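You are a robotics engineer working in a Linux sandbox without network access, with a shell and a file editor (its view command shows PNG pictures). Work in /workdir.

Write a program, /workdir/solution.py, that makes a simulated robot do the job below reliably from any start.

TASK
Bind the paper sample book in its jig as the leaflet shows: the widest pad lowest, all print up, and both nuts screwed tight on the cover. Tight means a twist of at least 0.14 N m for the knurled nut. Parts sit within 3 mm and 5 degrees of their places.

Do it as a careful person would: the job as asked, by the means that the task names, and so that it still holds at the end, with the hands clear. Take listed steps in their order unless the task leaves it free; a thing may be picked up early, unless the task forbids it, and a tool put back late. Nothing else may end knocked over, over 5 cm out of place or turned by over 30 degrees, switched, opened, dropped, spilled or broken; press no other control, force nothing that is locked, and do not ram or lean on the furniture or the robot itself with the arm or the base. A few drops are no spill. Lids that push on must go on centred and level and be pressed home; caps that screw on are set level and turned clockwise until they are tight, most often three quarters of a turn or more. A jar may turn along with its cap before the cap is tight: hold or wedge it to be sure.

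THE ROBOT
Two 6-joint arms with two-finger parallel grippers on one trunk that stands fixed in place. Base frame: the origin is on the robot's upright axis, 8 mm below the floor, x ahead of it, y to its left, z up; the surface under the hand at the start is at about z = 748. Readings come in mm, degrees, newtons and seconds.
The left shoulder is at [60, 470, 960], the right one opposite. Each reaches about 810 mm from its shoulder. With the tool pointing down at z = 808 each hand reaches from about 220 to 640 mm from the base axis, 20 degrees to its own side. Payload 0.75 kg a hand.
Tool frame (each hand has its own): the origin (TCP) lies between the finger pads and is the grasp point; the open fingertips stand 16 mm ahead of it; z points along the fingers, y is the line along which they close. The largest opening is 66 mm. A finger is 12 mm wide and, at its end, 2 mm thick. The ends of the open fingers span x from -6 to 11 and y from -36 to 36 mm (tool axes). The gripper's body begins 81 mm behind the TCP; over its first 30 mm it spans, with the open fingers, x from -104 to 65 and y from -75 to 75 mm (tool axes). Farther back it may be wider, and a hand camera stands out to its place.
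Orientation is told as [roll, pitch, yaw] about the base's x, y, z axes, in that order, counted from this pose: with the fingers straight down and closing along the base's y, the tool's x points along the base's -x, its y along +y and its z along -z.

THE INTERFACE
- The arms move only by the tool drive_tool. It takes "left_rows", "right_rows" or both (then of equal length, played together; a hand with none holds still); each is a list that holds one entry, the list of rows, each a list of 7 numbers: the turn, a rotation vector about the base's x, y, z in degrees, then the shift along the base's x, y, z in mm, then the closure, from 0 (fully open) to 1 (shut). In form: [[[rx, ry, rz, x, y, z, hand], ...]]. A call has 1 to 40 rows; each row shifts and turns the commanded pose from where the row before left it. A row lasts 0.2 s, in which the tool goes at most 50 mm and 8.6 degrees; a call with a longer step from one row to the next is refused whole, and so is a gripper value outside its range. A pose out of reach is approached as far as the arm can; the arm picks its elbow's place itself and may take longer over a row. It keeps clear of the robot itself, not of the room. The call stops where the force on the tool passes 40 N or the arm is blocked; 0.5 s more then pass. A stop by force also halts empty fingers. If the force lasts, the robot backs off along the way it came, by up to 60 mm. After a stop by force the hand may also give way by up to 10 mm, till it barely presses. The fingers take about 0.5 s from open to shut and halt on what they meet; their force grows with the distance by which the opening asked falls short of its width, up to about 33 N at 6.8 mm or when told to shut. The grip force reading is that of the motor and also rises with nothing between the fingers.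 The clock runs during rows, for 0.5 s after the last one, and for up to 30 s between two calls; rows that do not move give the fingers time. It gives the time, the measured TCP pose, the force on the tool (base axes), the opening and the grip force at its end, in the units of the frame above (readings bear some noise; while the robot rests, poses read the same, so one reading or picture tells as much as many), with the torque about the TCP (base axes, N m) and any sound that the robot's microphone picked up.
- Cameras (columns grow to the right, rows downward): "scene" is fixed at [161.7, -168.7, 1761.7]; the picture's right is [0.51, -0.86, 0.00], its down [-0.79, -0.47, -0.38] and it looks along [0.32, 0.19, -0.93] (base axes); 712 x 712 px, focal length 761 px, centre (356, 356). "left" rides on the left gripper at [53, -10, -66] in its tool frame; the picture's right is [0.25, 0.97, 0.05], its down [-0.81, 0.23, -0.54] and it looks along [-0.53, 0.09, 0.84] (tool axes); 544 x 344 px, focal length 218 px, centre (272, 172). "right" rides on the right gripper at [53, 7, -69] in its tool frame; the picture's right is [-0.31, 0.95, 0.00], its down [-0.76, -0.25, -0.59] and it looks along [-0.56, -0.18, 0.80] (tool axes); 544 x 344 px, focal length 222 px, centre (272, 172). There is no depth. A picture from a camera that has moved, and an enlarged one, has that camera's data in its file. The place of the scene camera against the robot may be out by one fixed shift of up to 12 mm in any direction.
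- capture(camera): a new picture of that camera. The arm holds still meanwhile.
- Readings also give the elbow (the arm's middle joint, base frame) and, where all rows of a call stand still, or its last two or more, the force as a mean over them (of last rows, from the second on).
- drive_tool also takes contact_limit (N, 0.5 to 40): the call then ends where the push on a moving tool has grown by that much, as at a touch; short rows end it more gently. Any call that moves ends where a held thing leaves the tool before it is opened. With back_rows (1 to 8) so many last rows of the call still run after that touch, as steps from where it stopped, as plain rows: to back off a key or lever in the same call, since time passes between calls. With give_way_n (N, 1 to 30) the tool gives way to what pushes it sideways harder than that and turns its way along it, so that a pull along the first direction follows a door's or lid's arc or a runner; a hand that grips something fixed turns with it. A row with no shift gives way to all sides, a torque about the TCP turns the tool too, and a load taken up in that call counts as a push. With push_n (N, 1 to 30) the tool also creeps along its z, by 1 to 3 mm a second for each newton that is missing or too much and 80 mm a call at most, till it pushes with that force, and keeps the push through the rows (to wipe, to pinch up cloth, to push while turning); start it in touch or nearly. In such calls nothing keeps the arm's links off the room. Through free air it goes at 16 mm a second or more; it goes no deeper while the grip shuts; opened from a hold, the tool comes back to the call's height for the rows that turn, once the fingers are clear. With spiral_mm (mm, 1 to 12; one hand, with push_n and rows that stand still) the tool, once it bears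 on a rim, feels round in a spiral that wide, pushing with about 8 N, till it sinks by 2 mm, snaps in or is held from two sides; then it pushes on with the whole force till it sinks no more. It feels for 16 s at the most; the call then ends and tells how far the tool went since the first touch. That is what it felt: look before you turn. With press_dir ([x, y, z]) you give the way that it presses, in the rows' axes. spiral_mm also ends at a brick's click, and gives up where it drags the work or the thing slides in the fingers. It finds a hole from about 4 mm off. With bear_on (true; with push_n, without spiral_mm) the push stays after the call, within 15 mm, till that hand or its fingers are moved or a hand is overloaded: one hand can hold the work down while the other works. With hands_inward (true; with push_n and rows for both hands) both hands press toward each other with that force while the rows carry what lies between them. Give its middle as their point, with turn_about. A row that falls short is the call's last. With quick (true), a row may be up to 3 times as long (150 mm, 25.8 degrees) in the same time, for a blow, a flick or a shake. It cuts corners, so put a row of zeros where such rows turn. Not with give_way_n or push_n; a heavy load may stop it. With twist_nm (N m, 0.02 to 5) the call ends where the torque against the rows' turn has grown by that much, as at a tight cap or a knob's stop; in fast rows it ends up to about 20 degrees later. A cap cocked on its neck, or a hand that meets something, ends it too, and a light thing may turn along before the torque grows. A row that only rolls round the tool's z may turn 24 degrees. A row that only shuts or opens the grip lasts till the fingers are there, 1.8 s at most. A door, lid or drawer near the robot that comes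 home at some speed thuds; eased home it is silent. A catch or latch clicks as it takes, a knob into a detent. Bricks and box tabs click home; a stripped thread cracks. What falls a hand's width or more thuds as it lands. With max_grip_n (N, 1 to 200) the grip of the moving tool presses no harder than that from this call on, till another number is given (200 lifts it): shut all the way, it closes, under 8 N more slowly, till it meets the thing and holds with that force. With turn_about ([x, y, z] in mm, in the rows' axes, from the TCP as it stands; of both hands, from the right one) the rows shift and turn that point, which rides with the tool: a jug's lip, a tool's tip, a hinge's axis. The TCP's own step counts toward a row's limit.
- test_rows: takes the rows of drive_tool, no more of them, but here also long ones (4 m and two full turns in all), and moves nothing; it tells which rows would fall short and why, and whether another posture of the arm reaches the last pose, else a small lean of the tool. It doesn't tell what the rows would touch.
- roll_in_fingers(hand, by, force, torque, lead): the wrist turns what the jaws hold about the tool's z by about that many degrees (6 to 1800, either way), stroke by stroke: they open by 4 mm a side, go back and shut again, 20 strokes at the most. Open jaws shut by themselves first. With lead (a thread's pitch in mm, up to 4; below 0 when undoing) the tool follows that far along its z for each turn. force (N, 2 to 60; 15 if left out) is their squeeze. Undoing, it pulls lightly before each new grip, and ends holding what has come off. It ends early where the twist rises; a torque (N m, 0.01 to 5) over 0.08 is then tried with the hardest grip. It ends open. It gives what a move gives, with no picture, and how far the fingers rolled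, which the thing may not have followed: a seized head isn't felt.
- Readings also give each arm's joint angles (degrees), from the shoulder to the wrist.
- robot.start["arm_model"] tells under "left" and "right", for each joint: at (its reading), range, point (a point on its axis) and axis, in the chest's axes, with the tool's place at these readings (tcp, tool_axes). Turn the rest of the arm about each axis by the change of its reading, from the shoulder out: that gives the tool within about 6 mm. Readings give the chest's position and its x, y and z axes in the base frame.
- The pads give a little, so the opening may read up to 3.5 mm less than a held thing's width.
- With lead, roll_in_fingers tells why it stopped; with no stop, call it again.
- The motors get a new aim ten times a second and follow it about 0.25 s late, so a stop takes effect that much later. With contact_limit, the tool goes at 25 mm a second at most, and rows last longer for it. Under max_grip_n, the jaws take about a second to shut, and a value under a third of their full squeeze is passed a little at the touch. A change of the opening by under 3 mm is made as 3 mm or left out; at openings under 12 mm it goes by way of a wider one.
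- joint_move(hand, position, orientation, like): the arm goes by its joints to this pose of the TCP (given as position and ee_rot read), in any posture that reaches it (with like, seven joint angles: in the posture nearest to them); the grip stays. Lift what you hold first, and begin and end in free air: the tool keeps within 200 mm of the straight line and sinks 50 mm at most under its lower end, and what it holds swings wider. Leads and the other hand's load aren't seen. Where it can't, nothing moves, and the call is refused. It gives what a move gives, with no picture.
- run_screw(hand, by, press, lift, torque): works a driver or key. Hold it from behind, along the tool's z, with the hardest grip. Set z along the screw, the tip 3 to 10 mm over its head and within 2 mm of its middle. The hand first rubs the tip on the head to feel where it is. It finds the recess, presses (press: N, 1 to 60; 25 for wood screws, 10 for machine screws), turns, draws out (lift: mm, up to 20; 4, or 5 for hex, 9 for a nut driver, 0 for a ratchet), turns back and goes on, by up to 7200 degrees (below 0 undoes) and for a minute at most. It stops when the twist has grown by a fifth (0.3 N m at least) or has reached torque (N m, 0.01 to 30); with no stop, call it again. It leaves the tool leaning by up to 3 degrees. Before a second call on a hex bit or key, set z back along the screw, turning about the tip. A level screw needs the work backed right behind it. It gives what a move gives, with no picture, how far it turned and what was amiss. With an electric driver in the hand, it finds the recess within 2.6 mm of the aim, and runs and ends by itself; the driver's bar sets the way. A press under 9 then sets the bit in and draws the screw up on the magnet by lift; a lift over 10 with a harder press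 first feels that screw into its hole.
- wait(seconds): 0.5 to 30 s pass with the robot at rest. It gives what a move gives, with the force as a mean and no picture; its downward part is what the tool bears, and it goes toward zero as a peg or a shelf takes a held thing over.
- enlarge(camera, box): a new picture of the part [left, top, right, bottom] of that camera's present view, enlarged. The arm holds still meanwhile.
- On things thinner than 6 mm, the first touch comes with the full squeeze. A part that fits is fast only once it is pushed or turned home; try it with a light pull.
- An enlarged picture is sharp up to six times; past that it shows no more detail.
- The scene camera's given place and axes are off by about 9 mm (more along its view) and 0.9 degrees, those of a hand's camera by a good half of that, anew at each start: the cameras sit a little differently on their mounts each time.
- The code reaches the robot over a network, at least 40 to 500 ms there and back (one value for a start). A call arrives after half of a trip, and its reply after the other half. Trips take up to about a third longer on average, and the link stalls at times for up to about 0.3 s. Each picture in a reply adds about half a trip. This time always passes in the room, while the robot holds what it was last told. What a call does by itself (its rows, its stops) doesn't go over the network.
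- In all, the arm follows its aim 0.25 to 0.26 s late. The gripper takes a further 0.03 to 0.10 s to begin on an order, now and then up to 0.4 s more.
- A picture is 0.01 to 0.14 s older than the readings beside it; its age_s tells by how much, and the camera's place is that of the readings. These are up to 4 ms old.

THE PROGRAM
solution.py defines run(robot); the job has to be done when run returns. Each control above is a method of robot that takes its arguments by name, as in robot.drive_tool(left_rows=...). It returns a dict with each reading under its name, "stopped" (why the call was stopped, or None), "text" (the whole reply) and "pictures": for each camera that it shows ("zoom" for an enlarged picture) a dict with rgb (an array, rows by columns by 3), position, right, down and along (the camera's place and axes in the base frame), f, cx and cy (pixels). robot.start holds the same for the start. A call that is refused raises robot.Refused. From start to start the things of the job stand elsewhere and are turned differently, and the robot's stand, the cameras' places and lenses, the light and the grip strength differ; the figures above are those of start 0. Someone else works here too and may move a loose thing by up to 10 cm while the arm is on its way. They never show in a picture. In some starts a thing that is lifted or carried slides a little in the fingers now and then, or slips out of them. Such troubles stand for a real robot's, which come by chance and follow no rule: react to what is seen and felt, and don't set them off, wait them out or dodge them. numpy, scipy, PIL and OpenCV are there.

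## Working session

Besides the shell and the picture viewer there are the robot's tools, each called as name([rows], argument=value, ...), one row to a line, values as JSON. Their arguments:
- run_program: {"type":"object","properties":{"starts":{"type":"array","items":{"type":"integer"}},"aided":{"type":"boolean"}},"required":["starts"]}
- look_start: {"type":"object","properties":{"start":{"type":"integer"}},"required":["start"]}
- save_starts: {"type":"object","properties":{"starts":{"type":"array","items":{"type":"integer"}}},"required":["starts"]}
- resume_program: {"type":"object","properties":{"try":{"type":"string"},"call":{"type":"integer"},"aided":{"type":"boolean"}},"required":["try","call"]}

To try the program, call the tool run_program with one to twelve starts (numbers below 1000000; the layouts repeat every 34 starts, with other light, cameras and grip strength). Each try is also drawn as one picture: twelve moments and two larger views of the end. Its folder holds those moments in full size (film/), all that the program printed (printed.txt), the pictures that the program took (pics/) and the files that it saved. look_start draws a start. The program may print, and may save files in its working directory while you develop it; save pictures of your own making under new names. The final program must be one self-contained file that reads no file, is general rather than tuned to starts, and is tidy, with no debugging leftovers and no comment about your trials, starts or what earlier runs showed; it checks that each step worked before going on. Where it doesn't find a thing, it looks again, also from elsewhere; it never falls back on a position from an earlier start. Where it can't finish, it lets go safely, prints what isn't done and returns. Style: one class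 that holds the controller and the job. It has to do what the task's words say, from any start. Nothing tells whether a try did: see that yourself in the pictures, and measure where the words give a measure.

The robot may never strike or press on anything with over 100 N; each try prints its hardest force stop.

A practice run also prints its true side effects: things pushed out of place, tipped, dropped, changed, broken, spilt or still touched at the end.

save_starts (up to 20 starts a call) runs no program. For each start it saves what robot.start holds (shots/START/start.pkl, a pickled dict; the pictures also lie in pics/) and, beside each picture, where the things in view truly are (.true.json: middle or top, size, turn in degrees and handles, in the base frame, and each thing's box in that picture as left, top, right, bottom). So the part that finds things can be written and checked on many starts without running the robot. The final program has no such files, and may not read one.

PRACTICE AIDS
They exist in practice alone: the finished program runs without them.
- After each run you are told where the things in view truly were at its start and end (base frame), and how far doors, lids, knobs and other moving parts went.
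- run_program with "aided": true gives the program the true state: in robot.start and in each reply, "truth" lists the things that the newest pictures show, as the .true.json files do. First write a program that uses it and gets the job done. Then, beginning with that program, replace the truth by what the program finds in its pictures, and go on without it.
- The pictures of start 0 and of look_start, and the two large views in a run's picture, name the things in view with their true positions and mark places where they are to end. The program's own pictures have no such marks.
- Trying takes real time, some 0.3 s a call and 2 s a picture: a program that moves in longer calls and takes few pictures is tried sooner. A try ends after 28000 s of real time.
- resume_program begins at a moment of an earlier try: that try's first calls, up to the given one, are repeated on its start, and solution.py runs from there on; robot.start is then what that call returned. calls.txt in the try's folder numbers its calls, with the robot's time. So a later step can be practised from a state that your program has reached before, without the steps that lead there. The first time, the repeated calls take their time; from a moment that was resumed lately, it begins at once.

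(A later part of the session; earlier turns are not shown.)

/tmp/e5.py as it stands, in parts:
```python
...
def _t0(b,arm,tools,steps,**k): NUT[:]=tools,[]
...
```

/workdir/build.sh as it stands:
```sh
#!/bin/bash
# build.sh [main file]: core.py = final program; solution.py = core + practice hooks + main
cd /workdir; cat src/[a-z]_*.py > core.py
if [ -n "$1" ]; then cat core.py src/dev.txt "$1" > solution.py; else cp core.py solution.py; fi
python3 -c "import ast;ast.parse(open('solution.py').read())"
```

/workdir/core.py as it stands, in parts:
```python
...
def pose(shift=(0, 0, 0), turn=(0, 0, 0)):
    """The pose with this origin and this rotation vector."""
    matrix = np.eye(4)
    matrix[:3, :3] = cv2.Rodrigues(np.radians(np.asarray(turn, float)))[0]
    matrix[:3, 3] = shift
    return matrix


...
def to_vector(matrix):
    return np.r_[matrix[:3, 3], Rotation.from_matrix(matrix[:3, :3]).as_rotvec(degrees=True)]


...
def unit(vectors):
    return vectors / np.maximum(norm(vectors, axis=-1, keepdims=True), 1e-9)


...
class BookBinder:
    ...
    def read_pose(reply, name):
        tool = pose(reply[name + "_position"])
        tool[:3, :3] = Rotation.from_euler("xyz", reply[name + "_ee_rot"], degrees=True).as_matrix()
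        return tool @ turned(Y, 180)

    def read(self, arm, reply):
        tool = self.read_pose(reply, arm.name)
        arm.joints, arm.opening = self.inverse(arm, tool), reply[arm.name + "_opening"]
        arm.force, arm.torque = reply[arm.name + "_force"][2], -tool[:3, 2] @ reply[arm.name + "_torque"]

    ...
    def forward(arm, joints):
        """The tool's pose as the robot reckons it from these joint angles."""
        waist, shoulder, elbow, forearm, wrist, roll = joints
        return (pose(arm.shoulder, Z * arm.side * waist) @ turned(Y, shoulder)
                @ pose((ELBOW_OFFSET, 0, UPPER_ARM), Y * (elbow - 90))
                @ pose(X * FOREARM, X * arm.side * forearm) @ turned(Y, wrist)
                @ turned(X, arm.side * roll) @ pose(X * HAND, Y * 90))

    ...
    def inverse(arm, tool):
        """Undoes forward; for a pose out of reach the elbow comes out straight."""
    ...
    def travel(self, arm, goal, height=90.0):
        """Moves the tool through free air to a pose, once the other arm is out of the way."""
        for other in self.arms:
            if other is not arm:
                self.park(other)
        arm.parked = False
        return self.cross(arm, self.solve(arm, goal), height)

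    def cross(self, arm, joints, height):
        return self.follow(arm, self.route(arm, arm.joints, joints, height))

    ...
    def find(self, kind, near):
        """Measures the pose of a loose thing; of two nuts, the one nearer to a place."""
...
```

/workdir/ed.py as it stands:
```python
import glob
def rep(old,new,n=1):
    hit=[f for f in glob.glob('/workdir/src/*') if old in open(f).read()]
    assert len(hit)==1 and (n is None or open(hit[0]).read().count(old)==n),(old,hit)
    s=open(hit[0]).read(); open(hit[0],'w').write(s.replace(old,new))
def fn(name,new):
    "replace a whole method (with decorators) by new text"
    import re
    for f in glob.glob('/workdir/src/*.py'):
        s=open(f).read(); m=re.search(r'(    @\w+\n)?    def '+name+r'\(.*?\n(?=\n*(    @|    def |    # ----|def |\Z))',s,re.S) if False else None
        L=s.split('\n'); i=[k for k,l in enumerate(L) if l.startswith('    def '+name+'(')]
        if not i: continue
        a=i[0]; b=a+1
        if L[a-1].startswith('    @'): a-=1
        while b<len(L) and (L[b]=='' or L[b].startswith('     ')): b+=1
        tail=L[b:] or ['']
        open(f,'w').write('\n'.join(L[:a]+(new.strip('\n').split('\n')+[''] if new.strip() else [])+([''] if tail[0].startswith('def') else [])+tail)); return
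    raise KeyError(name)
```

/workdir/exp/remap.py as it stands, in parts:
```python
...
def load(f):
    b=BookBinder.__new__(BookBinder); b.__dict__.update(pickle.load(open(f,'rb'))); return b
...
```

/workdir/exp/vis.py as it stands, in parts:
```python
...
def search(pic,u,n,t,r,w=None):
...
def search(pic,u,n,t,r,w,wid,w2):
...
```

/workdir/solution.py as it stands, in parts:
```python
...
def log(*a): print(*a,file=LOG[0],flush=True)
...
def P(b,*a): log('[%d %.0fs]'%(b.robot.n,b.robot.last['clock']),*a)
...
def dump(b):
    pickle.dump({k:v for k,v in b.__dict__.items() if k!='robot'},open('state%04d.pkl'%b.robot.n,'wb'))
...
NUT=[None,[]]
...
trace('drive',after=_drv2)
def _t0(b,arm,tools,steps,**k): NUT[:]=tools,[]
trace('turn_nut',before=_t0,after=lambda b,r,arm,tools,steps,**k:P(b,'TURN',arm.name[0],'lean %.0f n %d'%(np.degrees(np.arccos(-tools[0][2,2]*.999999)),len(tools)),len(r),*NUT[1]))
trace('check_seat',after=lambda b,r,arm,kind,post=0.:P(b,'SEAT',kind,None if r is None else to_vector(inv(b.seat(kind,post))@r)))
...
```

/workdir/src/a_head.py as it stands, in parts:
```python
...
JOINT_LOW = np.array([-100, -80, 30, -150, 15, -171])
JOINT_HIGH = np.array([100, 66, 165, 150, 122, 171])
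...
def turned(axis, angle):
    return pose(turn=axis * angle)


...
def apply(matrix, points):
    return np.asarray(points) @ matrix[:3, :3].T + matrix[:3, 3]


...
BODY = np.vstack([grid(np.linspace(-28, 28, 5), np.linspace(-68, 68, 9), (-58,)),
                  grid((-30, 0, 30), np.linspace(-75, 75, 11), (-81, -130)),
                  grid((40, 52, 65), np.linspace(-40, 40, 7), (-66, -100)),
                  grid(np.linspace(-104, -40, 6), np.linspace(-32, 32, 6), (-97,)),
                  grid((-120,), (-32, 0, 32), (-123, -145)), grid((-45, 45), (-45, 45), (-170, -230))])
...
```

run_program(starts=[1,2,4,10,11,12,13,14,16,17,30,33], aided=true)

```text
start 1: the program ran to its end; ended at 897 s after 656 calls; force stops 1, the hardest at 46 N; side effects: sb back was pushed out of place; picture: runs/033_start1/film.png
truly, at the start (base frame, mm): sample pad middle [332.0, -96.0, 740.0], turned 32.0 degrees; sample pad middle [327.0, 98.0, 748.0], turned 97.0 degrees; sample pad middle [545.0, 198.0, 753.0], turned 77.0 degrees; sample pad middle [519.0, -370.0, 740.0], turned 107.0 degrees; front cover middle [598.0, 215.0, 737.0], turned -91.0 degrees; knurled nut middle [520.0, -120.0, 742.0], turned 36.0 degrees; knurled nut middle [599.0, -284.0, 742.0], turned 79.0 degrees; back board middle [458.0, -42.0, 769.0], turned -92.0 degrees; paper rest middle [447.0, 204.0, 742.0], turned -92.0 degrees; paper rest middle [383.0, -284.0, 741.0], turned -92.0 degrees
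truly, at the end (base frame, mm): sample pad middle [359.0, -108.0, 748.0], turned 35.0 degrees; sample pad middle [357.0, -106.0, 758.0], turned 35.0 degrees; sample pad middle [354.0, -103.0, 767.0], turned 35.0 degrees; sample pad middle [352.0, -101.0, 776.0], turned 35.0 degrees; front cover middle [350.0, -99.0, 782.0], turned 35.0 degrees; knurled nut middle [304.0, -124.0, 793.0], turned -120.0 degrees; knurled nut middle [599.0, -284.0, 742.0], turned 79.0 degrees; small leg frame middle [383.0, -733.0, 793.0], turned -93.0 degrees; dinosaur skull middle [272.0, -692.0, 763.0], turned -93.0 degrees; neck frill middle [327.0, -730.0, 779.0], turned -93.0 degrees; large leg frame middle [440.0, -736.0, 798.0], turned -93.0 degrees; leg holder middle [355.0, -731.0, 743.0], turned -93.0 degrees
Stopped: the nut does not go over the posts. Not done: fastening the left nut, fastening the right nut.

start 2: the program ran to its end; ended at 726 s after 494 calls; force stops 0; side effects: none; picture: runs/033_start2/film.png
truly, at the start (base frame, mm): sample pad middle [537.0, -62.0, 748.0], turned 91.0 degrees; sample pad middle [348.0, 102.0, 752.0], turned -2.0 degrees; sample pad middle [521.0, 130.0, 760.0], turned 136.0 degrees; sample pad middle [537.0, -332.0, 748.0], turned 10.0 degrees; front cover middle [400.0, 305.0, 745.0], turned 143.0 degrees; knurled nut middle [286.0, -11.0, 750.0], turned 45.0 degrees; knurled nut middle [346.0, -421.0, 750.0], turned -142.0 degrees; back board middle [438.0, -33.0, 778.0], turned -95.0 degrees; paper rest middle [351.0, -271.0, 749.0], turned -95.0 degrees; paper rest middle [468.0, 249.0, 749.0], turned 57.0 degrees
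truly, at the end (base frame, mm): sample pad middle [438.0, -34.0, 760.0], turned -95.0 degrees; sample pad middle [442.0, -34.0, 769.0], turned -95.0 degrees; sample pad middle [444.0, -34.0, 779.0], turned -95.0 degrees; sample pad middle [447.0, -35.0, 789.0], turned -95.0 degrees; front cover middle [450.0, -35.0, 796.0], turned -95.0 degrees; knurled nut middle [460.0, 18.0, 810.0], turned 25.0 degrees; knurled nut middle [346.0, -421.0, 750.0], turned -142.0 degrees; back board middle [438.0, -34.0, 778.0], turned -95.0 degrees; leaflet middle [690.0, -57.0, 874.0], turned -95.0 degrees; paper rest middle [468.0, 249.0, 749.0], turned 57.0 degrees; paper rest middle [351.0, -271.0, 749.0], turned -95.0 degrees; dinosaur skull middle [296.0, -680.0, 773.0], turned -109.0 degrees; neck frill middle [341.0, -736.0, 789.0], turned -109.0 degrees; small leg frame middle [398.0, -755.0, 804.0], turned -109.0 degrees; large leg frame middle [455.0, -775.0, 809.0], turned -109.0 degrees; horn piece middle [264.0, -775.0, 778.0], turned -109.0 degrees
EXC TypeError('_t0() takes 4 positional arguments but 5 were given')

start 4: the program ran to its end; ended at 951 s after 567 calls; force stops 0; side effects: none; picture: runs/033_start4/film.png
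truly, at the start (base frame, mm): sample pad middle [506.0, -236.0, 737.0], turned -80.0 degrees; sample pad middle [259.0, 258.0, 749.0], turned -89.0 degrees; sample pad middle [518.0, 303.0, 745.0], turned -87.0 degrees; sample pad middle [302.0, -180.0, 737.0], turned -19.0 degrees; front cover middle [390.0, 260.0, 746.0], turned 98.0 degrees; knurled nut middle [249.0, 47.0, 739.0], turned -15.0 degrees; knurled nut middle [289.0, -19.0, 739.0], turned -79.0 degrees; paper rest middle [385.0, 260.0, 738.0], turned -82.0 degrees; back board middle [409.0, -25.0, 766.0], turned -88.0 degrees; paper rest middle [346.0, -313.0, 738.0], turned -69.0 degrees; leaflet middle [662.0, -14.0, 872.0], turned -88.0 degrees
truly, at the end (base frame, mm): sample pad middle [409.0, -26.0, 748.0], turned -88.0 degrees; sample pad middle [412.0, -26.0, 758.0], turned -87.0 degrees; sample pad middle [415.0, -26.0, 767.0], turned -88.0 degrees; sample pad middle [418.0, -25.0, 776.0], turned -87.0 degrees; front cover middle [421.0, -26.0, 783.0], turned -88.0 degrees; knurled nut middle [249.0, 47.0, 739.0], turned -15.0 degrees; knurled nut middle [423.0, 26.0, 796.0], turned -45.0 degrees; back board middle [409.0, -26.0, 766.0], turned -88.0 degrees; leaflet middle [662.0, -14.0, 872.0], turned -88.0 degrees; paper rest middle [385.0, 260.0, 738.0], turned -82.0 degrees; small leg frame middle [400.0, -675.0, 792.0], turned -87.0 degrees; paper rest middle [346.0, -313.0, 738.0], turned -69.0 degrees; neck frill middle [341.0, -678.0, 778.0], turned -87.0 degrees; dinosaur skull middle [280.0, -645.0, 762.0], turned -87.0 degrees; large leg frame middle [458.0, -671.0, 797.0], turned -87.0 degrees; leg holder middle [370.0, -677.0, 740.0], turned -87.0 degrees
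EXC TypeError('_t0() takes 4 positional arguments but 5 were given')

start 10: the program ran to its end; ended at 1008 s after 515 calls; force stops 0; side effects: none; picture: runs/033_start10/film.png
truly, at the start (base frame, mm): sample pad middle [353.0, -139.0, 759.0], turned 140.0 degrees; sample pad middle [288.0, 369.0, 759.0], turned -84.0 degrees; sample pad middle [579.0, 381.0, 753.0], turned 12.0 degrees; sample pad middle [302.0, 59.0, 747.0], turned -88.0 degrees; front cover middle [391.0, 360.0, 754.0], turned 47.0 degrees; knurled nut middle [484.0, -80.0, 749.0], turned -127.0 degrees; knurled nut middle [536.0, 87.0, 749.0], turned 111.0 degrees; back board middle [408.0, 75.0, 776.0], turned -87.0 degrees; paper rest middle [400.0, 316.0, 748.0], turned -106.0 degrees; paper rest middle [360.0, -185.0, 749.0], turned -92.0 degrees; leaflet middle [672.0, 74.0, 872.0], turned -88.0 degrees; rocket fin middle [229.0, 702.0, 773.0], turned -93.0 degrees; rocket fin middle [175.0, 705.0, 773.0], turned -93.0 degrees
truly, at the end (base frame, mm): sample pad middle [407.0, 75.0, 759.0], turned -87.0 degrees; sample pad middle [410.0, 74.0, 768.0], turned -87.0 degrees; sample pad middle [413.0, 74.0, 777.0], turned -87.0 degrees; sample pad middle [415.0, 74.0, 787.0], turned -87.0 degrees; front cover middle [418.0, 75.0, 793.0], turned -87.0 degrees; knurled nut middle [484.0, -80.0, 749.0], turned -127.0 degrees; knurled nut middle [421.0, 127.0, 806.0], turned 37.0 degrees; back board middle [407.0, 75.0, 776.0], turned -87.0 degrees; leaflet middle [672.0, 74.0, 872.0], turned -88.0 degrees; paper rest middle [399.0, 316.0, 748.0], turned -106.0 degrees; horn piece middle [344.0, -592.0, 776.0], turned -142.0 degrees; paper rest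 middle [360.0, -184.0, 749.0], turned -92.0 degrees; neck frill middle [428.0, -602.0, 788.0], turned -142.0 degrees; dinosaur skull middle [421.0, -533.0, 771.0], turned -142.0 degrees; small leg frame middle [463.0, -648.0, 802.0], turned -142.0 degrees; large leg frame middle [499.0, -694.0, 807.0], turned -142.0 degrees
EXC TypeError('_t0() takes 4 positional arguments but 5 were given')

start 11: the program ran to its end; ended at 768 s after 500 calls; force stops 0; side effects: none; picture: runs/033_start11/film.png
truly, at the start (base frame, mm): sample pad middle [354.0, -201.0, 755.0], turned -57.0 degrees; sample pad middle [461.0, 371.0, 753.0], turned -88.0 degrees; sample pad middle [299.0, 33.0, 743.0], turned -95.0 degrees; sample pad middle [481.0, -303.0, 743.0], turned 103.0 degrees; front cover middle [409.0, 294.0, 751.0], turned -88.0 degrees; knurled nut middle [512.0, 98.0, 745.0], turned -41.0 degrees; knurled nut middle [640.0, -223.0, 745.0], turned -123.0 degrees; back board middle [413.0, 14.0, 774.0], turned -93.0 degrees; paper rest middle [402.0, 297.0, 744.0], turned -91.0 degrees; paper rest middle [323.0, -244.0, 744.0], turned -89.0 degrees; leaflet middle [656.0, 46.0, 878.0], turned -93.0 degrees
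truly, at the end (base frame, mm): sample pad middle [413.0, 14.0, 755.0], turned -93.0 degrees; sample pad middle [416.0, 14.0, 765.0], turned -93.0 degrees; sample pad middle [419.0, 14.0, 775.0], turned -92.0 degrees; sample pad middle [421.0, 14.0, 785.0], turned -93.0 degrees; front cover middle [425.0, 13.0, 792.0], turned -92.0 degrees; knurled nut middle [432.0, 68.0, 805.0], turned -44.0 degrees; knurled nut middle [640.0, -223.0, 745.0], turned -123.0 degrees; back board middle [413.0, 14.0, 774.0], turned -93.0 degrees; leaflet middle [656.0, 46.0, 878.0], turned -93.0 degrees; paper rest middle [402.0, 297.0, 744.0], turned -91.0 degrees; paper rest middle [323.0, -244.0, 744.0], turned -89.0 degrees; small leg frame middle [419.0, -657.0, 802.0], turned -66.0 degrees; large leg frame middle [477.0, -631.0, 807.0], turned -66.0 degrees; neck frill middle [361.0, -682.0, 786.0], turned -66.0 degrees; dinosaur skull middle [287.0, -671.0, 769.0], turned -66.0 degrees; leg holder middle [390.0, -670.0, 746.0], turned -66.0 degrees
EXC TypeError('_t0() takes 4 positional arguments but 5 were given')

start 12: the program ran to its end; ended at 865 s after 532 calls; force stops 0; side effects: none; picture: runs/033_start12/film.png
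truly, at the start (base frame, mm): sample pad middle [417.0, -226.0, 761.0], turned -143.0 degrees; sample pad middle [405.0, 231.0, 762.0], turned -50.0 degrees; sample pad middle [597.0, 209.0, 763.0], turned 94.0 degrees; sample pad middle [592.0, -164.0, 751.0], turned 82.0 degrees; front cover middle [368.0, 53.0, 748.0], turned 98.0 degrees; knurled nut middle [422.0, -106.0, 753.0], turned 133.0 degrees; knurled nut middle [422.0, 27.0, 753.0], turned 79.0 degrees; back board middle [510.0, 10.0, 782.0], turned -92.0 degrees; paper rest middle [503.0, 282.0, 752.0], turned -100.0 degrees; paper rest middle [455.0, -290.0, 752.0], turned -117.0 degrees
truly, at the end (base frame, mm): sample pad middle [511.0, 9.0, 763.0], turned -92.0 degrees; sample pad middle [514.0, 9.0, 773.0], turned -92.0 degrees; sample pad middle [516.0, 9.0, 783.0], turned -92.0 degrees; sample pad middle [520.0, 9.0, 793.0], turned -93.0 degrees; front cover middle [522.0, 8.0, 800.0], turned -92.0 degrees; knurled nut middle [422.0, -106.0, 753.0], turned 133.0 degrees; knurled nut middle [530.0, 63.0, 813.0], turned 2.0 degrees; back board middle [511.0, 9.0, 782.0], turned -92.0 degrees; paper rest middle [503.0, 282.0, 752.0], turned -100.0 degrees; leaflet middle [764.0, 0.0, 872.0], turned -92.0 degrees; dinosaur skull middle [405.0, -554.0, 777.0], turned -107.0 degrees; neck frill middle [453.0, -610.0, 794.0], turned -107.0 degrees; horn piece middle [374.0, -653.0, 782.0], turned -107.0 degrees; small leg frame middle [512.0, -629.0, 809.0], turned -107.0 degrees; paper rest middle [455.0, -290.0, 752.0], turned -117.0 degrees; leg holder middle [482.0, -619.0, 755.0], turned -107.0 degrees
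EXC TypeError('_t0() takes 4 positional arguments but 5 were given')

start 13: the program ran to its end; ended at 952 s after 522 calls; force stops 0; side effects: none; picture: runs/033_start13/film.png
truly, at the start (base frame, mm): sample pad middle [355.0, -236.0, 762.0], turned -85.0 degrees; sample pad middle [368.0, 280.0, 758.0], turned 43.0 degrees; sample pad middle [669.0, 313.0, 757.0], turned -158.0 degrees; sample pad middle [651.0, -362.0, 750.0], turned -14.0 degrees; front cover middle [359.0, 52.0, 748.0], turned -60.0 degrees; knurled nut middle [428.0, -376.0, 752.0], turned -9.0 degrees; knurled nut middle [344.0, -137.0, 752.0], turned 38.0 degrees; paper rest middle [399.0, -253.0, 751.0], turned -93.0 degrees; back board middle [474.0, -12.0, 780.0], turned -93.0 degrees; paper rest middle [527.0, 269.0, 752.0], turned -89.0 degrees; leaflet middle [714.0, -65.0, 882.0], turned -91.0 degrees
truly, at the end (base frame, mm): sample pad middle [475.0, -11.0, 762.0], turned -93.0 degrees; sample pad middle [478.0, -11.0, 772.0], turned -93.0 degrees; sample pad middle [480.0, -12.0, 781.0], turned -93.0 degrees; sample pad middle [483.0, -11.0, 791.0], turned -93.0 degrees; front cover middle [487.0, -11.0, 798.0], turned -93.0 degrees; knurled nut middle [428.0, -376.0, 752.0], turned -9.0 degrees; knurled nut middle [494.0, 41.0, 811.0], turned -31.0 degrees; back board middle [475.0, -11.0, 780.0], turned -93.0 degrees; leaflet middle [714.0, -65.0, 882.0], turned -91.0 degrees; paper rest middle [399.0, -253.0, 751.0], turned -93.0 degrees; paper rest middle [528.0, 269.0, 752.0], turned -89.0 degrees; fin holder middle [337.0, 708.0, 751.0], turned -134.0 degrees; rocket fin middle [284.0, 759.0, 773.0], turned -134.0 degrees
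EXC TypeError('_t0() takes 4 positional arguments but 5 were given')

start 14: the program ran to its end; ended at 1198 s after 712 calls; force stops 0; side effects: none; picture: runs/033_start14/film.png
truly, at the start (base frame, mm): sample pad middle [417.0, -177.0, 747.0], turned -138.0 degrees; sample pad middle [343.0, 295.0, 748.0], turned -31.0 degrees; sample pad middle [520.0, 397.0, 748.0], turned -134.0 degrees; sample pad middle [403.0, -43.0, 741.0], turned 13.0 degrees; front cover middle [561.0, 12.0, 733.0], turned 80.0 degrees; knurled nut middle [642.0, -197.0, 738.0], turned 154.0 degrees; knurled nut middle [593.0, -121.0, 738.0], turned 1.0 degrees; horn piece middle [551.0, -671.0, 766.0], turned -51.0 degrees; dinosaur skull middle [487.0, -593.0, 761.0], turned -51.0 degrees; neck frill middle [558.0, -585.0, 778.0], turned -51.0 degrees; small leg frame middle [605.0, -546.0, 793.0], turned -51.0 degrees; paper rest middle [436.0, 344.0, 737.0], turned -97.0 degrees; leg holder middle [582.0, -565.0, 740.0], turned -51.0 degrees; back board middle [473.0, 84.0, 766.0], turned -84.0 degrees; large leg frame middle [652.0, -508.0, 798.0], turned -51.0 degrees; leaflet middle [722.0, 119.0, 871.0], turned -83.0 degrees
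truly, at the end (base frame, mm): sample pad middle [474.0, 83.0, 748.0], turned -84.0 degrees; sample pad middle [477.0, 83.0, 757.0], turned -84.0 degrees; sample pad middle [480.0, 84.0, 767.0], turned -84.0 degrees; sample pad middle [482.0, 84.0, 776.0], turned -84.0 degrees; front cover middle [485.0, 84.0, 783.0], turned -84.0 degrees; knurled nut middle [484.0, 136.0, 795.0], turned 150.0 degrees; knurled nut middle [600.0, 213.0, 740.0], turned -174.0 degrees; back board middle [474.0, 83.0, 766.0], turned -84.0 degrees; leaflet middle [722.0, 119.0, 871.0], turned -83.0 degrees; paper rest middle [437.0, 344.0, 737.0], turned -97.0 degrees; paper rest middle [457.0, -208.0, 738.0], turned -52.0 degrees; dinosaur skull middle [487.0, -593.0, 761.0], turned -51.0 degrees; neck frill middle [558.0, -585.0, 778.0], turned -51.0 degrees; small leg frame middle [605.0, -546.0, 793.0], turned -51.0 degrees
EXC TypeError('_t0() takes 4 positional arguments but 5 were given')

start 16: the program ran to its end; ended at 676 s after 476 calls; force stops 0; side effects: none; picture: runs/033_start16/film.png
truly, at the start (base frame, mm): sample pad middle [616.0, -315.0, 743.0], turned 116.0 degrees; sample pad middle [361.0, 104.0, 751.0], turned 108.0 degrees; sample pad middle [556.0, 311.0, 750.0], turned -67.0 degrees; sample pad middle [376.0, -82.0, 743.0], turned 131.0 degrees; front cover middle [455.0, 267.0, 750.0], turned -62.0 degrees; knurled nut middle [590.0, -56.0, 745.0], turned -92.0 degrees; knurled nut middle [525.0, -354.0, 745.0], turned 124.0 degrees; paper rest middle [423.0, 219.0, 744.0], turned -81.0 degrees; back board middle [491.0, -1.0, 774.0], turned -85.0 degrees; paper rest middle [446.0, -251.0, 744.0], turned -85.0 degrees
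truly, at the end (base frame, mm): sample pad middle [491.0, 0.0, 755.0], turned -85.0 degrees; sample pad middle [494.0, 0.0, 765.0], turned -85.0 degrees; sample pad middle [496.0, 1.0, 775.0], turned -85.0 degrees; sample pad middle [499.0, 1.0, 785.0], turned -85.0 degrees; front cover middle [503.0, 0.0, 792.0], turned -85.0 degrees; knurled nut middle [503.0, 56.0, 806.0], turned -102.0 degrees; knurled nut middle [525.0, -354.0, 745.0], turned 124.0 degrees; back board middle [491.0, 0.0, 774.0], turned -85.0 degrees; paper rest middle [422.0, 219.0, 744.0], turned -80.0 degrees; paper rest middle [446.0, -251.0, 744.0], turned -85.0 degrees; leaflet middle [743.0, 20.0, 873.0], turned -85.0 degrees; rocket fin middle [288.0, 656.0, 765.0], turned -87.0 degrees; rocket fin middle [239.0, 653.0, 765.0], turned -87.0 degrees; rocket fin middle [190.0, 651.0, 765.0], turned -87.0 degrees; fin holder middle [214.0, 652.0, 744.0], turned -87.0 degrees
EXC TypeError('_t0() takes 4 positional arguments but 5 were given')

start 17: the program ran to its end; ended at 963 s after 516 calls; force stops 0; side effects: none; picture: runs/033_start17/film.png
truly, at the start (base frame, mm): sample pad middle [505.0, -415.0, 740.0], turned 12.0 degrees; sample pad middle [349.0, -11.0, 744.0], turned 55.0 degrees; sample pad middle [518.0, 188.0, 748.0], turned 84.0 degrees; sample pad middle [500.0, -260.0, 753.0], turned -159.0 degrees; front cover middle [421.0, 172.0, 748.0], turned -90.0 degrees; knurled nut middle [638.0, -367.0, 742.0], turned 38.0 degrees; knurled nut middle [568.0, 47.0, 742.0], turned -18.0 degrees; back board middle [470.0, -31.0, 771.0], turned -84.0 degrees; paper rest middle [482.0, -257.0, 741.0], turned -107.0 degrees; paper rest middle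 [422.0, 267.0, 741.0], turned -136.0 degrees; leaflet middle [722.0, -4.0, 873.0], turned -84.0 degrees
truly, at the end (base frame, mm): sample pad middle [470.0, -32.0, 752.0], turned -84.0 degrees; sample pad middle [472.0, -31.0, 762.0], turned -83.0 degrees; sample pad middle [475.0, -31.0, 772.0], turned -84.0 degrees; sample pad middle [478.0, -31.0, 781.0], turned -84.0 degrees; front cover middle [481.0, -31.0, 788.0], turned -84.0 degrees; knurled nut middle [638.0, -367.0, 742.0], turned 38.0 degrees; knurled nut middle [480.0, 24.0, 801.0], turned -42.0 degrees; back board middle [470.0, -32.0, 771.0], turned -84.0 degrees; paper rest middle [482.0, -257.0, 741.0], turned -107.0 degrees; leaflet middle [722.0, -4.0, 873.0], turned -84.0 degrees; paper rest middle [422.0, 267.0, 741.0], turned -136.0 degrees
EXC TypeError('_t0() takes 4 positional arguments but 5 were given')

start 30: the program ran to its end; ended at 339 s after 202 calls; force stops 0; side effects: none; picture: runs/033_start30/film.png
truly, at the start (base frame, mm): sample pad middle [408.0, -199.0, 757.0], turned -147.0 degrees; sample pad middle [438.0, 207.0, 754.0], turned 118.0 degrees; sample pad middle [589.0, 273.0, 747.0], turned -8.0 degrees; sample pad middle [694.0, -337.0, 745.0], turned -27.0 degrees; front cover middle [430.0, -21.0, 742.0], turned 108.0 degrees; knurled nut middle [605.0, -70.0, 746.0], turned 167.0 degrees; knurled nut middle [540.0, -182.0, 746.0], turned -30.0 degrees; paper rest middle [431.0, -272.0, 746.0], turned -105.0 degrees; back board middle [542.0, -24.0, 774.0], turned -96.0 degrees; paper rest middle [515.0, 268.0, 745.0], turned -100.0 degrees
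truly, at the end (base frame, mm): sample pad middle [541.0, -25.0, 757.0], turned -96.0 degrees; sample pad middle [438.0, 207.0, 754.0], turned 118.0 degrees; sample pad middle [589.0, 273.0, 747.0], turned -8.0 degrees; sample pad middle [694.0, -337.0, 745.0], turned -27.0 degrees; knurled nut middle [605.0, -70.0, 746.0], turned 167.0 degrees; knurled nut middle [540.0, -182.0, 746.0], turned -30.0 degrees; dinosaur skull middle [380.0, -587.0, 770.0], turned -99.0 degrees; neck frill middle [434.0, -635.0, 787.0], turned -99.0 degrees; small leg frame middle [495.0, -645.0, 802.0], turned -99.0 degrees; horn piece middle [363.0, -688.0, 775.0], turned -99.0 degrees; large leg frame middle [555.0, -655.0, 807.0], turned -99.0 degrees; leg holder middle [464.0, -640.0, 748.0], turned -99.0 degrees
Stopped: the green pad cannot be reached. Not done: adding the green pad, adding the yellow pad, adding the pink pad, adding the front cover, fastening the left nut, fastening the right nut.

start 33: the program ran to its end; ended at 835 s after 521 calls; force stops 0; side effects: none; picture: runs/033_start33/film.png
truly, at the start (base frame, mm): sample pad middle [607.0, -248.0, 766.0], turned -55.0 degrees; sample pad middle [390.0, 125.0, 762.0], turned -10.0 degrees; sample pad middle [638.0, 325.0, 761.0], turned -149.0 degrees; sample pad middle [467.0, -316.0, 754.0], turned -121.0 degrees; front cover middle [595.0, 65.0, 751.0], turned -81.0 degrees; knurled nut middle [363.0, -135.0, 756.0], turned 2.0 degrees; knurled nut middle [341.0, -62.0, 756.0], turned -130.0 degrees; paper rest middle [492.0, 269.0, 756.0], turned -53.0 degrees; back board middle [507.0, -1.0, 783.0], turned -84.0 degrees; paper rest middle [524.0, -250.0, 756.0], turned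 -39.0 degrees
truly, at the end (base frame, mm): 
EXC TypeError('_t0() takes 4 positional arguments but 5 were given')
```

```bash
cd /workdir && python3 - <<'E'
from ed import *
rep("def _t0(b,arm,tools,steps,**k)","def _t0(b,arm,tools,*a)")
rep("after=lambda b,r,arm,tools,steps,**k:P(b,'TURN',arm.name[0],'lean %.0f n %d'%(np.degrees(np.arccos(-tools[0][2,2]*.999999)),len(tools)),len(r),*NUT[1]))",
    "after=lambda b,r,arm,tools,step,*a:P(b,'TURN',arm.name[0],'lean %.0f n %d step %d'%(np.degrees(np.arccos(-tools[0][2,2]*.999999)),len(tools),step),'T',*['%.0f'%(100*t) for t in r],'|',*NUT[1]))")
E
cat > summ.py <<'E'
"""summ.py NNN : one line of events per run"""
import sys,glob,re
for d in sorted(glob.glob('/workdir/runs/%s_*'%sys.argv[1]),key=lambda d:int(d.split('start')[1])):
    try: L=open(d+'/log.txt').read().split('\n')
    except OSError: print(d,'no log'); continue
    o=[]; n0=0; turns=0; bad=0; pk=[]
    for l in L:
        m=re.match(r'\[(\d+) (\d+)s\] +(\w+)(.*)',l)
        if '!!' in l: o.append('!!'+l.split()[1])
        if 'Error' in l: o.append(l[:60])
        if not m: continue
        n,w,r=int(m[1]),m[3],m[4].split()
        if w=='PLAN': o.append('| '+r[0][:2]+' '+re.search(r'(left|right) lean (\S+)',l).expand(r'\1')[0]+re.search(r'lean (\S+)',l)[1]+('' if 'direct' in l else '*'))
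        if w=='PICK':
            n0=n
            if r[1]=='False': o.append('MISS@%d'%n)
        if w=='ENGAGED': o.append('e%d'%(n-n0))
        if w=='SEAT' and r[1]=='None': o.append('NOSEAT@%d'%n)
        if w=='survey' and len(o): o.append('SURVEY@%d'%n)
        if w=='TURN':
            turns+=1; T=[int(x) for x in l.split(' T ')[1].split('|')[0].split()] if ' T ' in l else []; bad+=not T; pk+=T
        if w=='FASTENED': o.append('t%d/%d pk%d OK'%(turns,bad,sorted(pk)[-3])); turns=bad=0; pk=[]
    print(d.split('start')[1],*o,*(['t%d/%d'%(turns,bad)] if turns else []),L[-2][:14])
E
python3 summ.py 033; sed -n '/PICK brass/,$p' runs/033_start1/log.txt | cut -c1-130 | head -42
```

```text
1 | bl r10 e61 | gr l20 e46 | ye l20 e38 | pi r15 e31 | da l30 e68 | br r20 !!651 [656 897s] end
2 | bl r15* | bl r10 e37 | gr l15 e34 | ye l-5* | ye r10 e23 | pi r5 e34 | da l25 e38 | br l15 !!467 e14 TypeError: _t0() takes 4 positional arguments but 5 were giv [494 725s] end
4 | bl r10 e38 | gr l25 !!161 MISS@166 | gr l25 !!178 MISS@183 | gr l25 !!195 MISS@200 | gr l25 !!212 MISS@217 | gr l25 !!231 !!234 MISS@237 | gr l25 e31 | ye l20 e69 | pi r15 e30 | da l20 e28 | br l15 !!520 MISS@525 | br l15 e14 TypeError: _t0() takes 4 positional arguments but 5 were giv [567 949s] end
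10 | bl r20 e32 | gr l10 e53 | ye l10 !!245 e3 NOSEAT@256 SURVEY@279 | ye l30 e36 | pi l5 e24 | da l15 e47 | br l20 e13 TypeError: _t0() takes 4 positional arguments but 5 were giv [515 1005s] en
11 | bl r15 !!102 MISS@105 | bl r15 e39 | gr l0 e77 | ye l10 e24 | pi r15 e40 | da l15 e17 | br l15 e25 TypeError: _t0() takes 4 positional arguments but 5 were giv [500 767s] end
12 | bl r10* | bl r25 e37 | gr l20 e34 | ye l25* | ye l25 e30 | pi r25* | pi r30 e30 | da l5* | da l30 e20 | br l20 e15 TypeError: _t0() takes 4 positional arguments but 5 were giv [532 864s] end
13 | bl r20 e59 | gr l25 !!189 MISS@192 | gr l25 e44 | ye l35* | ye l20 e27 | pi r15* | pi r20 e21 | da r15 e26 | br r30 e14 TypeError: _t0() takes 4 positional arguments but 5 were giv [522 950s] end
14 | bl r15* !!100 MISS@103 | bl r20* !!128 | bl l10 e49 | gr l0 e40 | ye l10 e29 | pi r10* | pi l15 !!384 !!387 MISS@390 | pi l15 !!406 e23 | da r30* | da l15 MISS@488 | da l15 e39 | br r25* !!579 !!580 | br l10 e24 NOSEAT@635 | br r30* !!657 !!658 | br l15 e22 TypeError: _t0() takes 4 positional arguments but 5 were giv [712 1197s] en
16 | bl r25 e38 | gr l15 e28 | ye l20 e64 | pi r25 e57 | da l25 e17 | br r35 e15 TypeError: _t0() takes 4 positional arguments but 5 were giv [476 675s] end
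17 | bl r20 !!101 MISS@104 | bl r20 e41 | gr r5 e34 | ye l10* MISS@243 | ye l15* | ye r20 e25 | pi r-5 !!344 e3 NOSEAT@355 | pi r25 e21 | da l30 e29 | br l35 e25 TypeError: _t0() takes 4 positional arguments but 5 were giv [516 961s] end
30 | bl r20* | bl r30 MISS@123 | bl r30 e43 [202 339s] end
33 | bl r25* | bl r30 e34 | gr l25 e43 | ye l0* | ye l25 e23 | pi r30 e42 | da l30 e23 | br l20 !!470 MISS@473 | br r35 e17 TypeError: _t0() takes 4 positional arguments but 5 were giv [521 834s] end
[492 691s] PICK brass True 19.2 [ 0.48  0.62 -0.88  1.49  0.41 -0.28]
[494 702s]      holes [-23.39   0.38  33.01] lag2 0.89 Fz 0.0 follow
[495 702s]   fit 170 sight_posts share 0.34 hits 10 moved [ 0.68  0.07  0.03  0.    0.   -0.06]
[496 702s]   fit 171 measure_held share 0.69 hits 40 moved [ 0.13 -0.15  0.98 -0.08  0.57  0.  ]
[496 702s]   fit 172 measure_held share 0.69 hits 40 moved [ 0.13 -0.15  0.97 -0.07  0.56  0.  ]
[497 704s]      holes [-2.12  1.56 11.7 ] lag2 0.18 Fz 0.3 follow
[498 705s]      holes [-1.9   0.34  9.24] lag2 0.14 Fz 1.6 lower
[499 706s]      holes [-2.   -0.94  5.03] lag2 0.23 Fz 0.8 lower
[500 707s]      holes [-0.87 -1.95  2.16] lag2 0.43 Fz 0.3 lower
[501 708s]      holes [3.95 0.19 3.43] lag2 0.28 Fz 2.4 lower
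[502 710s]      holes [ 3.67 -0.65  1.83] lag2 0.28 Fz 1.6 lower
[503 711s]      holes [ 3.32 -0.58  1.1 ] lag2 0.17 Fz 6.6 lower
[504 712s]      holes [ 3.53 -0.44  1.13] lag2 0.04 Fz 5.7 lower
[505 713s]      holes [ 3.74 -0.49  0.86] lag2 -0.14 Fz 9.6 lower
[506 713s]   fit 173 measure_held share 0.50 hits 29 moved [-0.3  -0.08  0.29 -0.45  1.25  0.  ]
[506 713s]   fit 174 measure_held share 0.47 hits 27 moved [-0.19 -0.11  0.61 -0.43  1.09 -0.  ]
[507 715s]      holes [-0.13 -0.   21.44] lag2 3.47 Fz -3.9 follow
[508 717s]      holes [-1.28  0.64 14.64] lag2 0.65 Fz 1.8 follow
[509 718s]      holes [-1.04  0.86 14.89] lag2 0.22 Fz 1.6 lower
[510 719s]      holes [-1.5  -0.9   9.93] lag2 0.34 Fz 1.8 lower
[511 720s]      holes [0.38 0.49 8.04] lag2 0.34 Fz 1.1 lower
[512 722s]      holes [1.02 1.07 7.2 ] lag2 0.16 Fz 1.8 lower
[513 723s]      holes [1.   0.11 5.69] lag2 0.04 Fz 1.8 lower
[514 724s]      holes [-0.44  0.64  2.39] lag2 -0.06 Fz 1.8 lower
[515 725s]      holes [-0.96  0.39 -0.47] lag2 -0.08 Fz 1.8 lower
[516 726s]      holes [-0.41  0.75 -0.81] lag2 -0.34 Fz 3.7 lower
[517 727s]      holes [ 0.11  0.64 -1.19] lag2 -0.59 Fz 6.4 lower
[518 728s]      holes [ 0.98  0.55 -1.46] lag2 -0.74 Fz 9.2 lower
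[519 728s]   fit 175 measure_held share 0.50 hits 28 moved [ 0.87  0.08  0.84  0.72 -3.17 -0.  ]
[519 728s]   fit 176 measure_held share 0.50 hits 28 moved [ 0.87  0.07  0.82  0.67 -3.16 -0.  ]
[520 730s]      holes [-3.28 -0.9  18.8 ] lag2 0.28 Fz -2.0 follow
[521 732s]      holes [-0.55  0.37 15.16] lag2 0.09 Fz 0.1 follow
[522 733s]      holes [ 0.09 -0.47 12.49] lag2 0.19 Fz 0.1 lower
[523 734s]      holes [ 0.88 -0.03 11.51] lag2 0.16 Fz -0.6 lower
[524 735s]      holes [1.74 0.07 9.87] lag2 0.13 Fz 0.8 lower
[525 736s]      holes [2.02 0.36 7.52] lag2 0.07 Fz 2.2 lower
[526 737s]      holes [1.88 0.08 7.02] lag2 -0.12 Fz 2.0 lower
[527 738s]      holes [ 1.84 -0.19  6.89] lag2 -0.26 Fz 3.8 lower
[528 740s]      holes [ 1.76 -0.14  6.89] lag2 -0.46 Fz 6.7 lower
[529 741s]      holes [ 3.46 -0.69  5.83] lag2 -0.72 Fz 6.6 lower
[530 742s]      holes [ 3.25 -0.84  5.7 ] lag2 -0.97 Fz 7.9 lower
[531 742s]   fit 177 measure_held share 0.50 hits 27 moved [ 0.98  0.23  0.52  1.35 -4.34 -0.03]
```

```bash
cd /workdir && grep -h '!!' runs/033_*/log.txt | cut -c1-190 | sed -E 's/[0-9]+/N/g' | sort | uniq -c; cat > exp/jit.py <<'E'
import sys,glob,pickle; sys.path.insert(0,'/workdir')
from core import *
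np.set_printoptions(precision=2,suppress=True,linewidth=200)
B=BookBinder; A={n:Record(name=n,side=s,shoulder=np.array([60.,-470*s,960])) for n,s in(('left',-1),('right',1))}
def calls(run):
    R=pickle.load(open(run+'/rec.pkl','rb')); last={}
    for i,(n,k,r) in enumerate(R):
        if n=='drive_tool':
            h='left' if 'left_rows' in k else 'right'; rows=np.array(k[h+'_rows'][0]); T0,T1=last[h],B.read_pose(r,h); C=T0.copy()
            for w in rows: C[:3,:3]=pose(turn=w[:3])[:3,:3]@C[:3,:3]; C[:3,3]+=w[3:6]
            yield Record(i=i,h=h,rows=rows,T0=T0,T1=T1,C=C,F=r[h+'_force'],Tq=r[h+'_torque'],q0=B.inverse(A[h],T0),q1=B.inverse(A[h],T1),qc=B.inverse(A[h],C),dt=r['clock']-t,stop=r['stopped'],op=r[h+'_opening'])
        if 'left_position' in r: last={h:B.read_pose(r,h) for h in A}; t=r['clock']
if __name__=='__main__':
    for c in calls('runs/033_start1'):
        if 497<c.i<503 or 508<c.i<516: print(c.i,'dq cmd',c.qc-c.q0,'got',c.q1-c.q0,'err xyz',(c.T1-c.C)[:3,3],'dt %.1f'%c.dt)
    S=[c for r in glob.glob('runs/03[03]_*') for c in calls(r) if len(c.rows)==3 and -5.5<c.rows[0,5]<-1 and c.F[2]<3]
    E=np.array([c.q1-c.qc for c in S]); print(len(S),'joint sd',E.std(0),'mad',1.48*np.median(np.abs(E),0)); print(np.corrcoef(E.T))
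    def rad(c):
        u=unit((c.T0[:3,3]-A[c.h].shoulder)*[1,1,0]); M=np.array([u,np.cross(Z,u),Z]); return np.r_[M@(c.T1-c.C)[:3,3],M@to_vector(c.T1@inv(c.C))[3:]]
    P=np.array([rad(c) for c in S]); el=np.array([c.q0[2] for c in S])
    for lo,hi in((20,40),(40,50),(50,70),(70,170)):
        m=(el>lo)&(el<hi); print(lo,hi,m.sum(),'sd',P[m].std(0),'mad',1.48*np.median(np.abs(P[m]),0))
E
python3 exp/jit.py
```

```text
      9    !! N drive_tool None ["left hand out of reach, approached as far as the arm can: row N (row N: the arm would meet the robot's body; short by N.N mm and N.N degrees)"]
      5    !! N drive_tool None ["right hand out of reach, approached as far as the arm can: row N (row N: the arm would meet the robot's body; short by N.N mm and N.N degrees)"]
      5    !! N drive_tool stopped in row N (left hand): the held thing left the tool; the commanded pose is now the measured one []
      1    !! N drive_tool stopped in row N (right hand): the force on the tool passed its limit at N N (the readings are from after the stop); the commanded pose is now the measured one []
      4    !! N drive_tool stopped in row N (right hand): the held thing left the tool; the commanded pose is now the measured one []
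498 dq cmd [-0.08  0.39 -0.15 -0.13 -0.27 -0.05] got [-0.12  0.31 -0.17  0.06  0.07 -0.12] err xyz [-0.52 -0.71  0.6 ] dt 1.1
499 dq cmd [-0.02  0.33 -0.02 -0.18 -0.45  0.05] got [-0.16  0.42 -0.07  0.17 -0.08 -0.66] err xyz [-0.33 -1.36 -1.09] dt 1.2
500 dq cmd [ 0.06  0.29  0.1  -0.28 -0.65  0.43] got [-0.01  0.47 -0.33 -0.4  -0.06  0.6 ] err xyz [ 0.75 -1.11  0.12] dt 1.1
501 dq cmd [ 0.07  0.17  0.32 -0.11 -0.79  0.17] got [-0.01  0.01  0.09 -0.2  -1.56  0.18] err xyz [3.15 2.65 3.91] dt 1.2
502 dq cmd [ 0.07  0.12  0.27 -0.01  0.04  0.07] got [ 0.03  0.11  0.1  -0.34 -0.03  0.25] err xyz [1.7  0.07 1.38] dt 1.1
509 dq cmd [-0.01  0.3   0.03 -0.15 -0.37  0.21] got [-0.   -0.14  0.29 -0.01 -0.38 -0.08] err xyz [-0.47  0.14  3.2 ] dt 1.2
510 dq cmd [-0.01  0.36 -0.11 -0.14 -0.17  0.25] got [-0.    0.48 -0.01 -0.46  0.01  0.14] err xyz [-0.11 -1.55 -1.91] dt 1.2
511 dq cmd [-0.01  0.32  0.    0.04 -0.47  0.25] got [ 0.02  0.31 -0.1  -0.02 -0.71  0.61] err xyz [0.66 1.17 0.99] dt 1.2
512 dq cmd [-0.02  0.25  0.09  0.02 -0.23 -0.01] got [ 0.    0.06  0.11  0.   -0.43  0.11] err xyz [0.45 0.93 2.09] dt 1.3
513 dq cmd [-0.02  0.25  0.05  0.01 -0.07 -0.05] got [-0.01  0.12  0.05 -0.26 -0.05  0.26] err xyz [ 0.7  -0.21  1.48] dt 1.1
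514 dq cmd [-0.01  0.25  0.06  0.13 -0.14 -0.16] got [ 0.02  0.15  0.28  0.26 -0.22 -0.35] err xyz [-0.9   0.   -0.23] dt 1.2
515 dq cmd [-0.02  0.31 -0.03 -0.03 -0.21  0.06] got [ 0.01  0.28 -0.04 -0.03  0.    0.16] err xyz [-0.52 -0.28  0.19] dt 1.2
2305 joint sd [0.06 0.18 0.27 0.21 0.29 0.24] mad [0.05 0.16 0.23 0.13 0.27 0.17]
[[ 1.   -0.07  0.1  -0.35 -0.12  0.33]
 [-0.07  1.   -0.55  0.08  0.47 -0.06]
 [ 0.1  -0.55  1.    0.09 -0.68 -0.1 ]
 [-0.35  0.08  0.09  1.   -0.1  -0.79]
 [-0.12  0.47 -0.68 -0.1   1.    0.12]
 [ 0.33 -0.06 -0.1  -0.79  0.12  1.  ]]
20 40 63 sd [0.99 0.43 2.02 0.12 0.31 0.15] mad [0.84 0.38 1.95 0.09 0.31 0.13]
40 50 474 sd [0.89 0.51 1.83 0.11 0.27 0.12] mad [0.87 0.45 1.7  0.1  0.27 0.1 ]
50 70 1189 sd [0.97 0.52 1.58 0.13 0.29 0.14] mad [0.85 0.43 1.46 0.11 0.27 0.11]
70 170 578 sd [1.02 0.54 1.15 0.14 0.28 0.15] mad [0.88 0.44 0.94 0.13 0.24 0.13]
```

```bash
cd /workdir && cat > exp/jit2.py <<'E'
from jit import *
f=np.arange(0.2,12,0.002); tot=np.zeros((6,len(f))); n=0
for r in glob.glob('runs/033_*'):
    C=list(calls(r))
    for h in A:
        Q=np.array([c.q1 for c in C if c.h==h and len(c.rows)>2]); n+=1
        for j in range(6):
            q=Q[np.r_[True,np.abs(np.diff(Q[:,j]))>2],j]; tot[j]+=np.abs(np.exp(2j*np.pi*np.outer(f,q)).sum(1))**2/len(q)
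for j in range(6): k=tot[j].argmax(); print(j+1,'period %.3f power %.1f'%(1/f[k],tot[j,k]/n))
for r in glob.glob('runs/033_*'):
    R=pickle.load(open(r+'/rec.pkl','rb'))
    for c in calls(r):
        t=R[c.i][2]['text']
        if "robot's body" in t:
            P=apply(c.T1,BODY); k=norm(P[:,:2],axis=1).argmin(); d=norm((P-A[c.h].shoulder)[:,:2],axis=1); k2=d.argmin()
            print(r[-7:],c.i,c.h[0],len(c.rows),t[t.find('(row'):][:8],t[t.find('short by')+9:][:22],c.T1[:3,3].round(),c.q1.round(),P[k].round(),P[k2].round())
        if c.stop and 'left the tool' in c.stop: print('  DROP',r[-7:],c.i,len(c.rows),c.stop[:18],c.T0[:3,3].round(),c.T1[:3,3].round())
E
PYTHONPATH=exp python3 exp/jit2.py
```

```text
Traceback (most recent call last):
  File "/workdir/exp/jit2.py", line 1, in <module>
    from jit import *
  File "/workdir/exp/jit.py", line 2, in <module>
    from core import *
  File "/workdir/core.py", line 11, in <module>
    import cv2
ModuleNotFoundError: No module named 'cv2'
```

```bash
cd /workdir && python3 exp/jit2.py
```

```text
1 period 3.268 power 2.3
2 period 2.101 power 2.3
3 period 0.083 power 1.8
4 period 3.448 power 2.5
5 period 0.136 power 1.8
6 period 3.185 power 2.1
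  DROP start33 470 7 stopped in row 7 ( [331. -62. 773.] [330. -62. 813.]
_start4 161 l 3 (row 1:  5.0 mm and 0.0 degrees [248. 271. 776.] [ 31.  13. 147.  66.  23.  51.] [202. 244. 862.] [183. 360. 882.]
_start4 178 l 3 (row 1:  5.0 mm and 0.0 degrees [248. 281. 775.] [ 29.  13. 148.  66.  24.  50.] [204. 253. 861.] [184. 370. 881.]
_start4 195 l 3 (row 1:  5.0 mm and 0.0 degrees [248. 280. 775.] [ 29.  13. 147.  64.  24.  50.] [203. 253. 861.] [184. 370. 882.]
_start4 212 l 3 (row 1:  5.0 mm and 0.0 degrees [249. 282. 775.] [ 29.  13. 148.  66.  24.  49.] [204. 255. 861.] [184. 371. 881.]
_start4 231 l 3 (row 1:  5.0 mm and 0.0 degrees [244. 272. 766.] [ 31.  15. 147.  70.  23.  47.] [199. 245. 852.] [181. 362. 873.]
  DROP _start4 234 7 stopped in row 3 ( [246. 274. 765.] [252. 276. 784.]
_start4 520 l 3 (row 1:  5.0 mm and 0.0 degrees [287. -19. 772.] [  70.   44.   80.  -20.   46. -134.] [135.  38. 873.] [172.  90. 879.]
  DROP start17 101 6 stopped in row 6 ( [ 497. -417.  752.] [ 497. -417.  795.]
  DROP start17 344 15 stopped in row 8 ( [ 483. -269.  810.] [ 484. -152.  833.]
  DROP start11 102 7 stopped in row 6 ( [ 381. -237.  760.] [ 382. -237.  805.]
  DROP start14 100 7 stopped in row 6 ( [ 412. -186.  764.] [ 415. -185.  806.]
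start14 128 r 3 (row 1:  4.0 mm and 0.0 degrees [311.  25. 760.] [  67.   50.   70.  -15.   53. -108.] [160.  12. 871.] [256. -57. 877.]
start14 384 l 3 (row 1:  5.0 mm and 0.0 degrees [312.  30. 757.] [ 66.  45.  83. -19.  50. -93.] [155.  36. 866.] [238.  93. 875.]
  DROP start14 387 6 stopped in row 6 ( [312.  29. 757.] [315.  28. 798.]
start14 406 l 3 (row 1:  4.0 mm and 0.0 degrees [313.  30. 755.] [ 66.  45.  83. -19.  50. -92.] [157.  35. 864.] [239.  93. 872.]
start14 579 r 4 (row 2:  4.0 mm and 0.0 degrees [329.  17. 770.] [  68.   49.   73.  -26.   51. -100.] [164.   6. 859.] [257. -63. 879.]
start14 580 r 3 (row 1:  5.0 mm and 0.0 degrees [329.  16. 766.] [  68.   49.   73.  -26.   51. -100.] [164.   6. 855.] [257. -64. 875.]
start14 657 r 17 (row 15: 6.0 mm and 0.0 degrees [328. -28. 788.] [ 69.  43.  82. -33.  55. -80.] [152. -23. 862.] [228. -83. 889.]
start14 658 r 3 (row 1:  6.0 mm and 1.0 degrees [328. -28. 788.] [ 69.  43.  82. -33.  55. -80.] [152. -23. 862.] [228. -83. 889.]
  DROP start13 189 6 stopped in row 5 ( [357. 266. 768.] [358. 264. 810.]
_start2 467 l 3 (row 1:  5.0 mm and 0.0 degrees [273. -15. 769.] [ 71.  45.  78. -17.  51. -98.] [121. -13. 880.] [210.  63. 885.]
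  DROP start10 245 40 stopped in row 9 ( [574. 377. 810.] [561. 326. 828.]
```

```bash
cd /workdir && cat > exp/m6.py <<'E'
RESUME=('030_start5',1151)
def main(b):
    rng=np.random.default_rng(1); out=[]; arm=b.arms[0]
    b.travel(arm,pose((420,200,b.table+200),Y*180)); b.robot.joint_move(hand='left',position=b.robot.last['left_position'],orientation=b.robot.last['left_ee_rot'])
    T0=b.read_pose(b.robot.last,'left'); q0=b.inverse(arm,T0); t0=time.time()
    while len(out)<330 and time.time()-t0<420:
        if rng.random()<.6: y,z=rng.uniform(-150,500),rng.uniform(745,790)
        else: y,z=rng.uniform(-150,500),rng.uniform(790,1000)
        R=turned(Z,rng.uniform(0,360))@turned(X,180)@turned(Y,rng.uniform(-30,45))@turned(X,rng.uniform(-12,12))
        Q=[b.inverse(arm,pose((x,y,z))@R) for x in range(400,130,-15)]; Q=[q for q in Q if (q>JOINT_LOW).all() and (q<JOINT_HIGH).all()]
        if len(Q)<8 or np.abs(np.diff(Q,axis=0)).max()>25: continue
        T=[b.forward(arm,q) for q in list(np.linspace(q0,Q[0],12))+Q[1:]]
        r=b.robot.r.test_rows(left_rows=[[np.r_[to_vector(e@inv(s))[3:],(e-s)[:3,3],0].tolist() for s,e in zip(T,T[1:])]])
        out.append((T,r['text']))
    pickle.dump(out,open('body.pkl','wb'))
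E
./build.sh exp/m6.py
```

```text
(no output)
```

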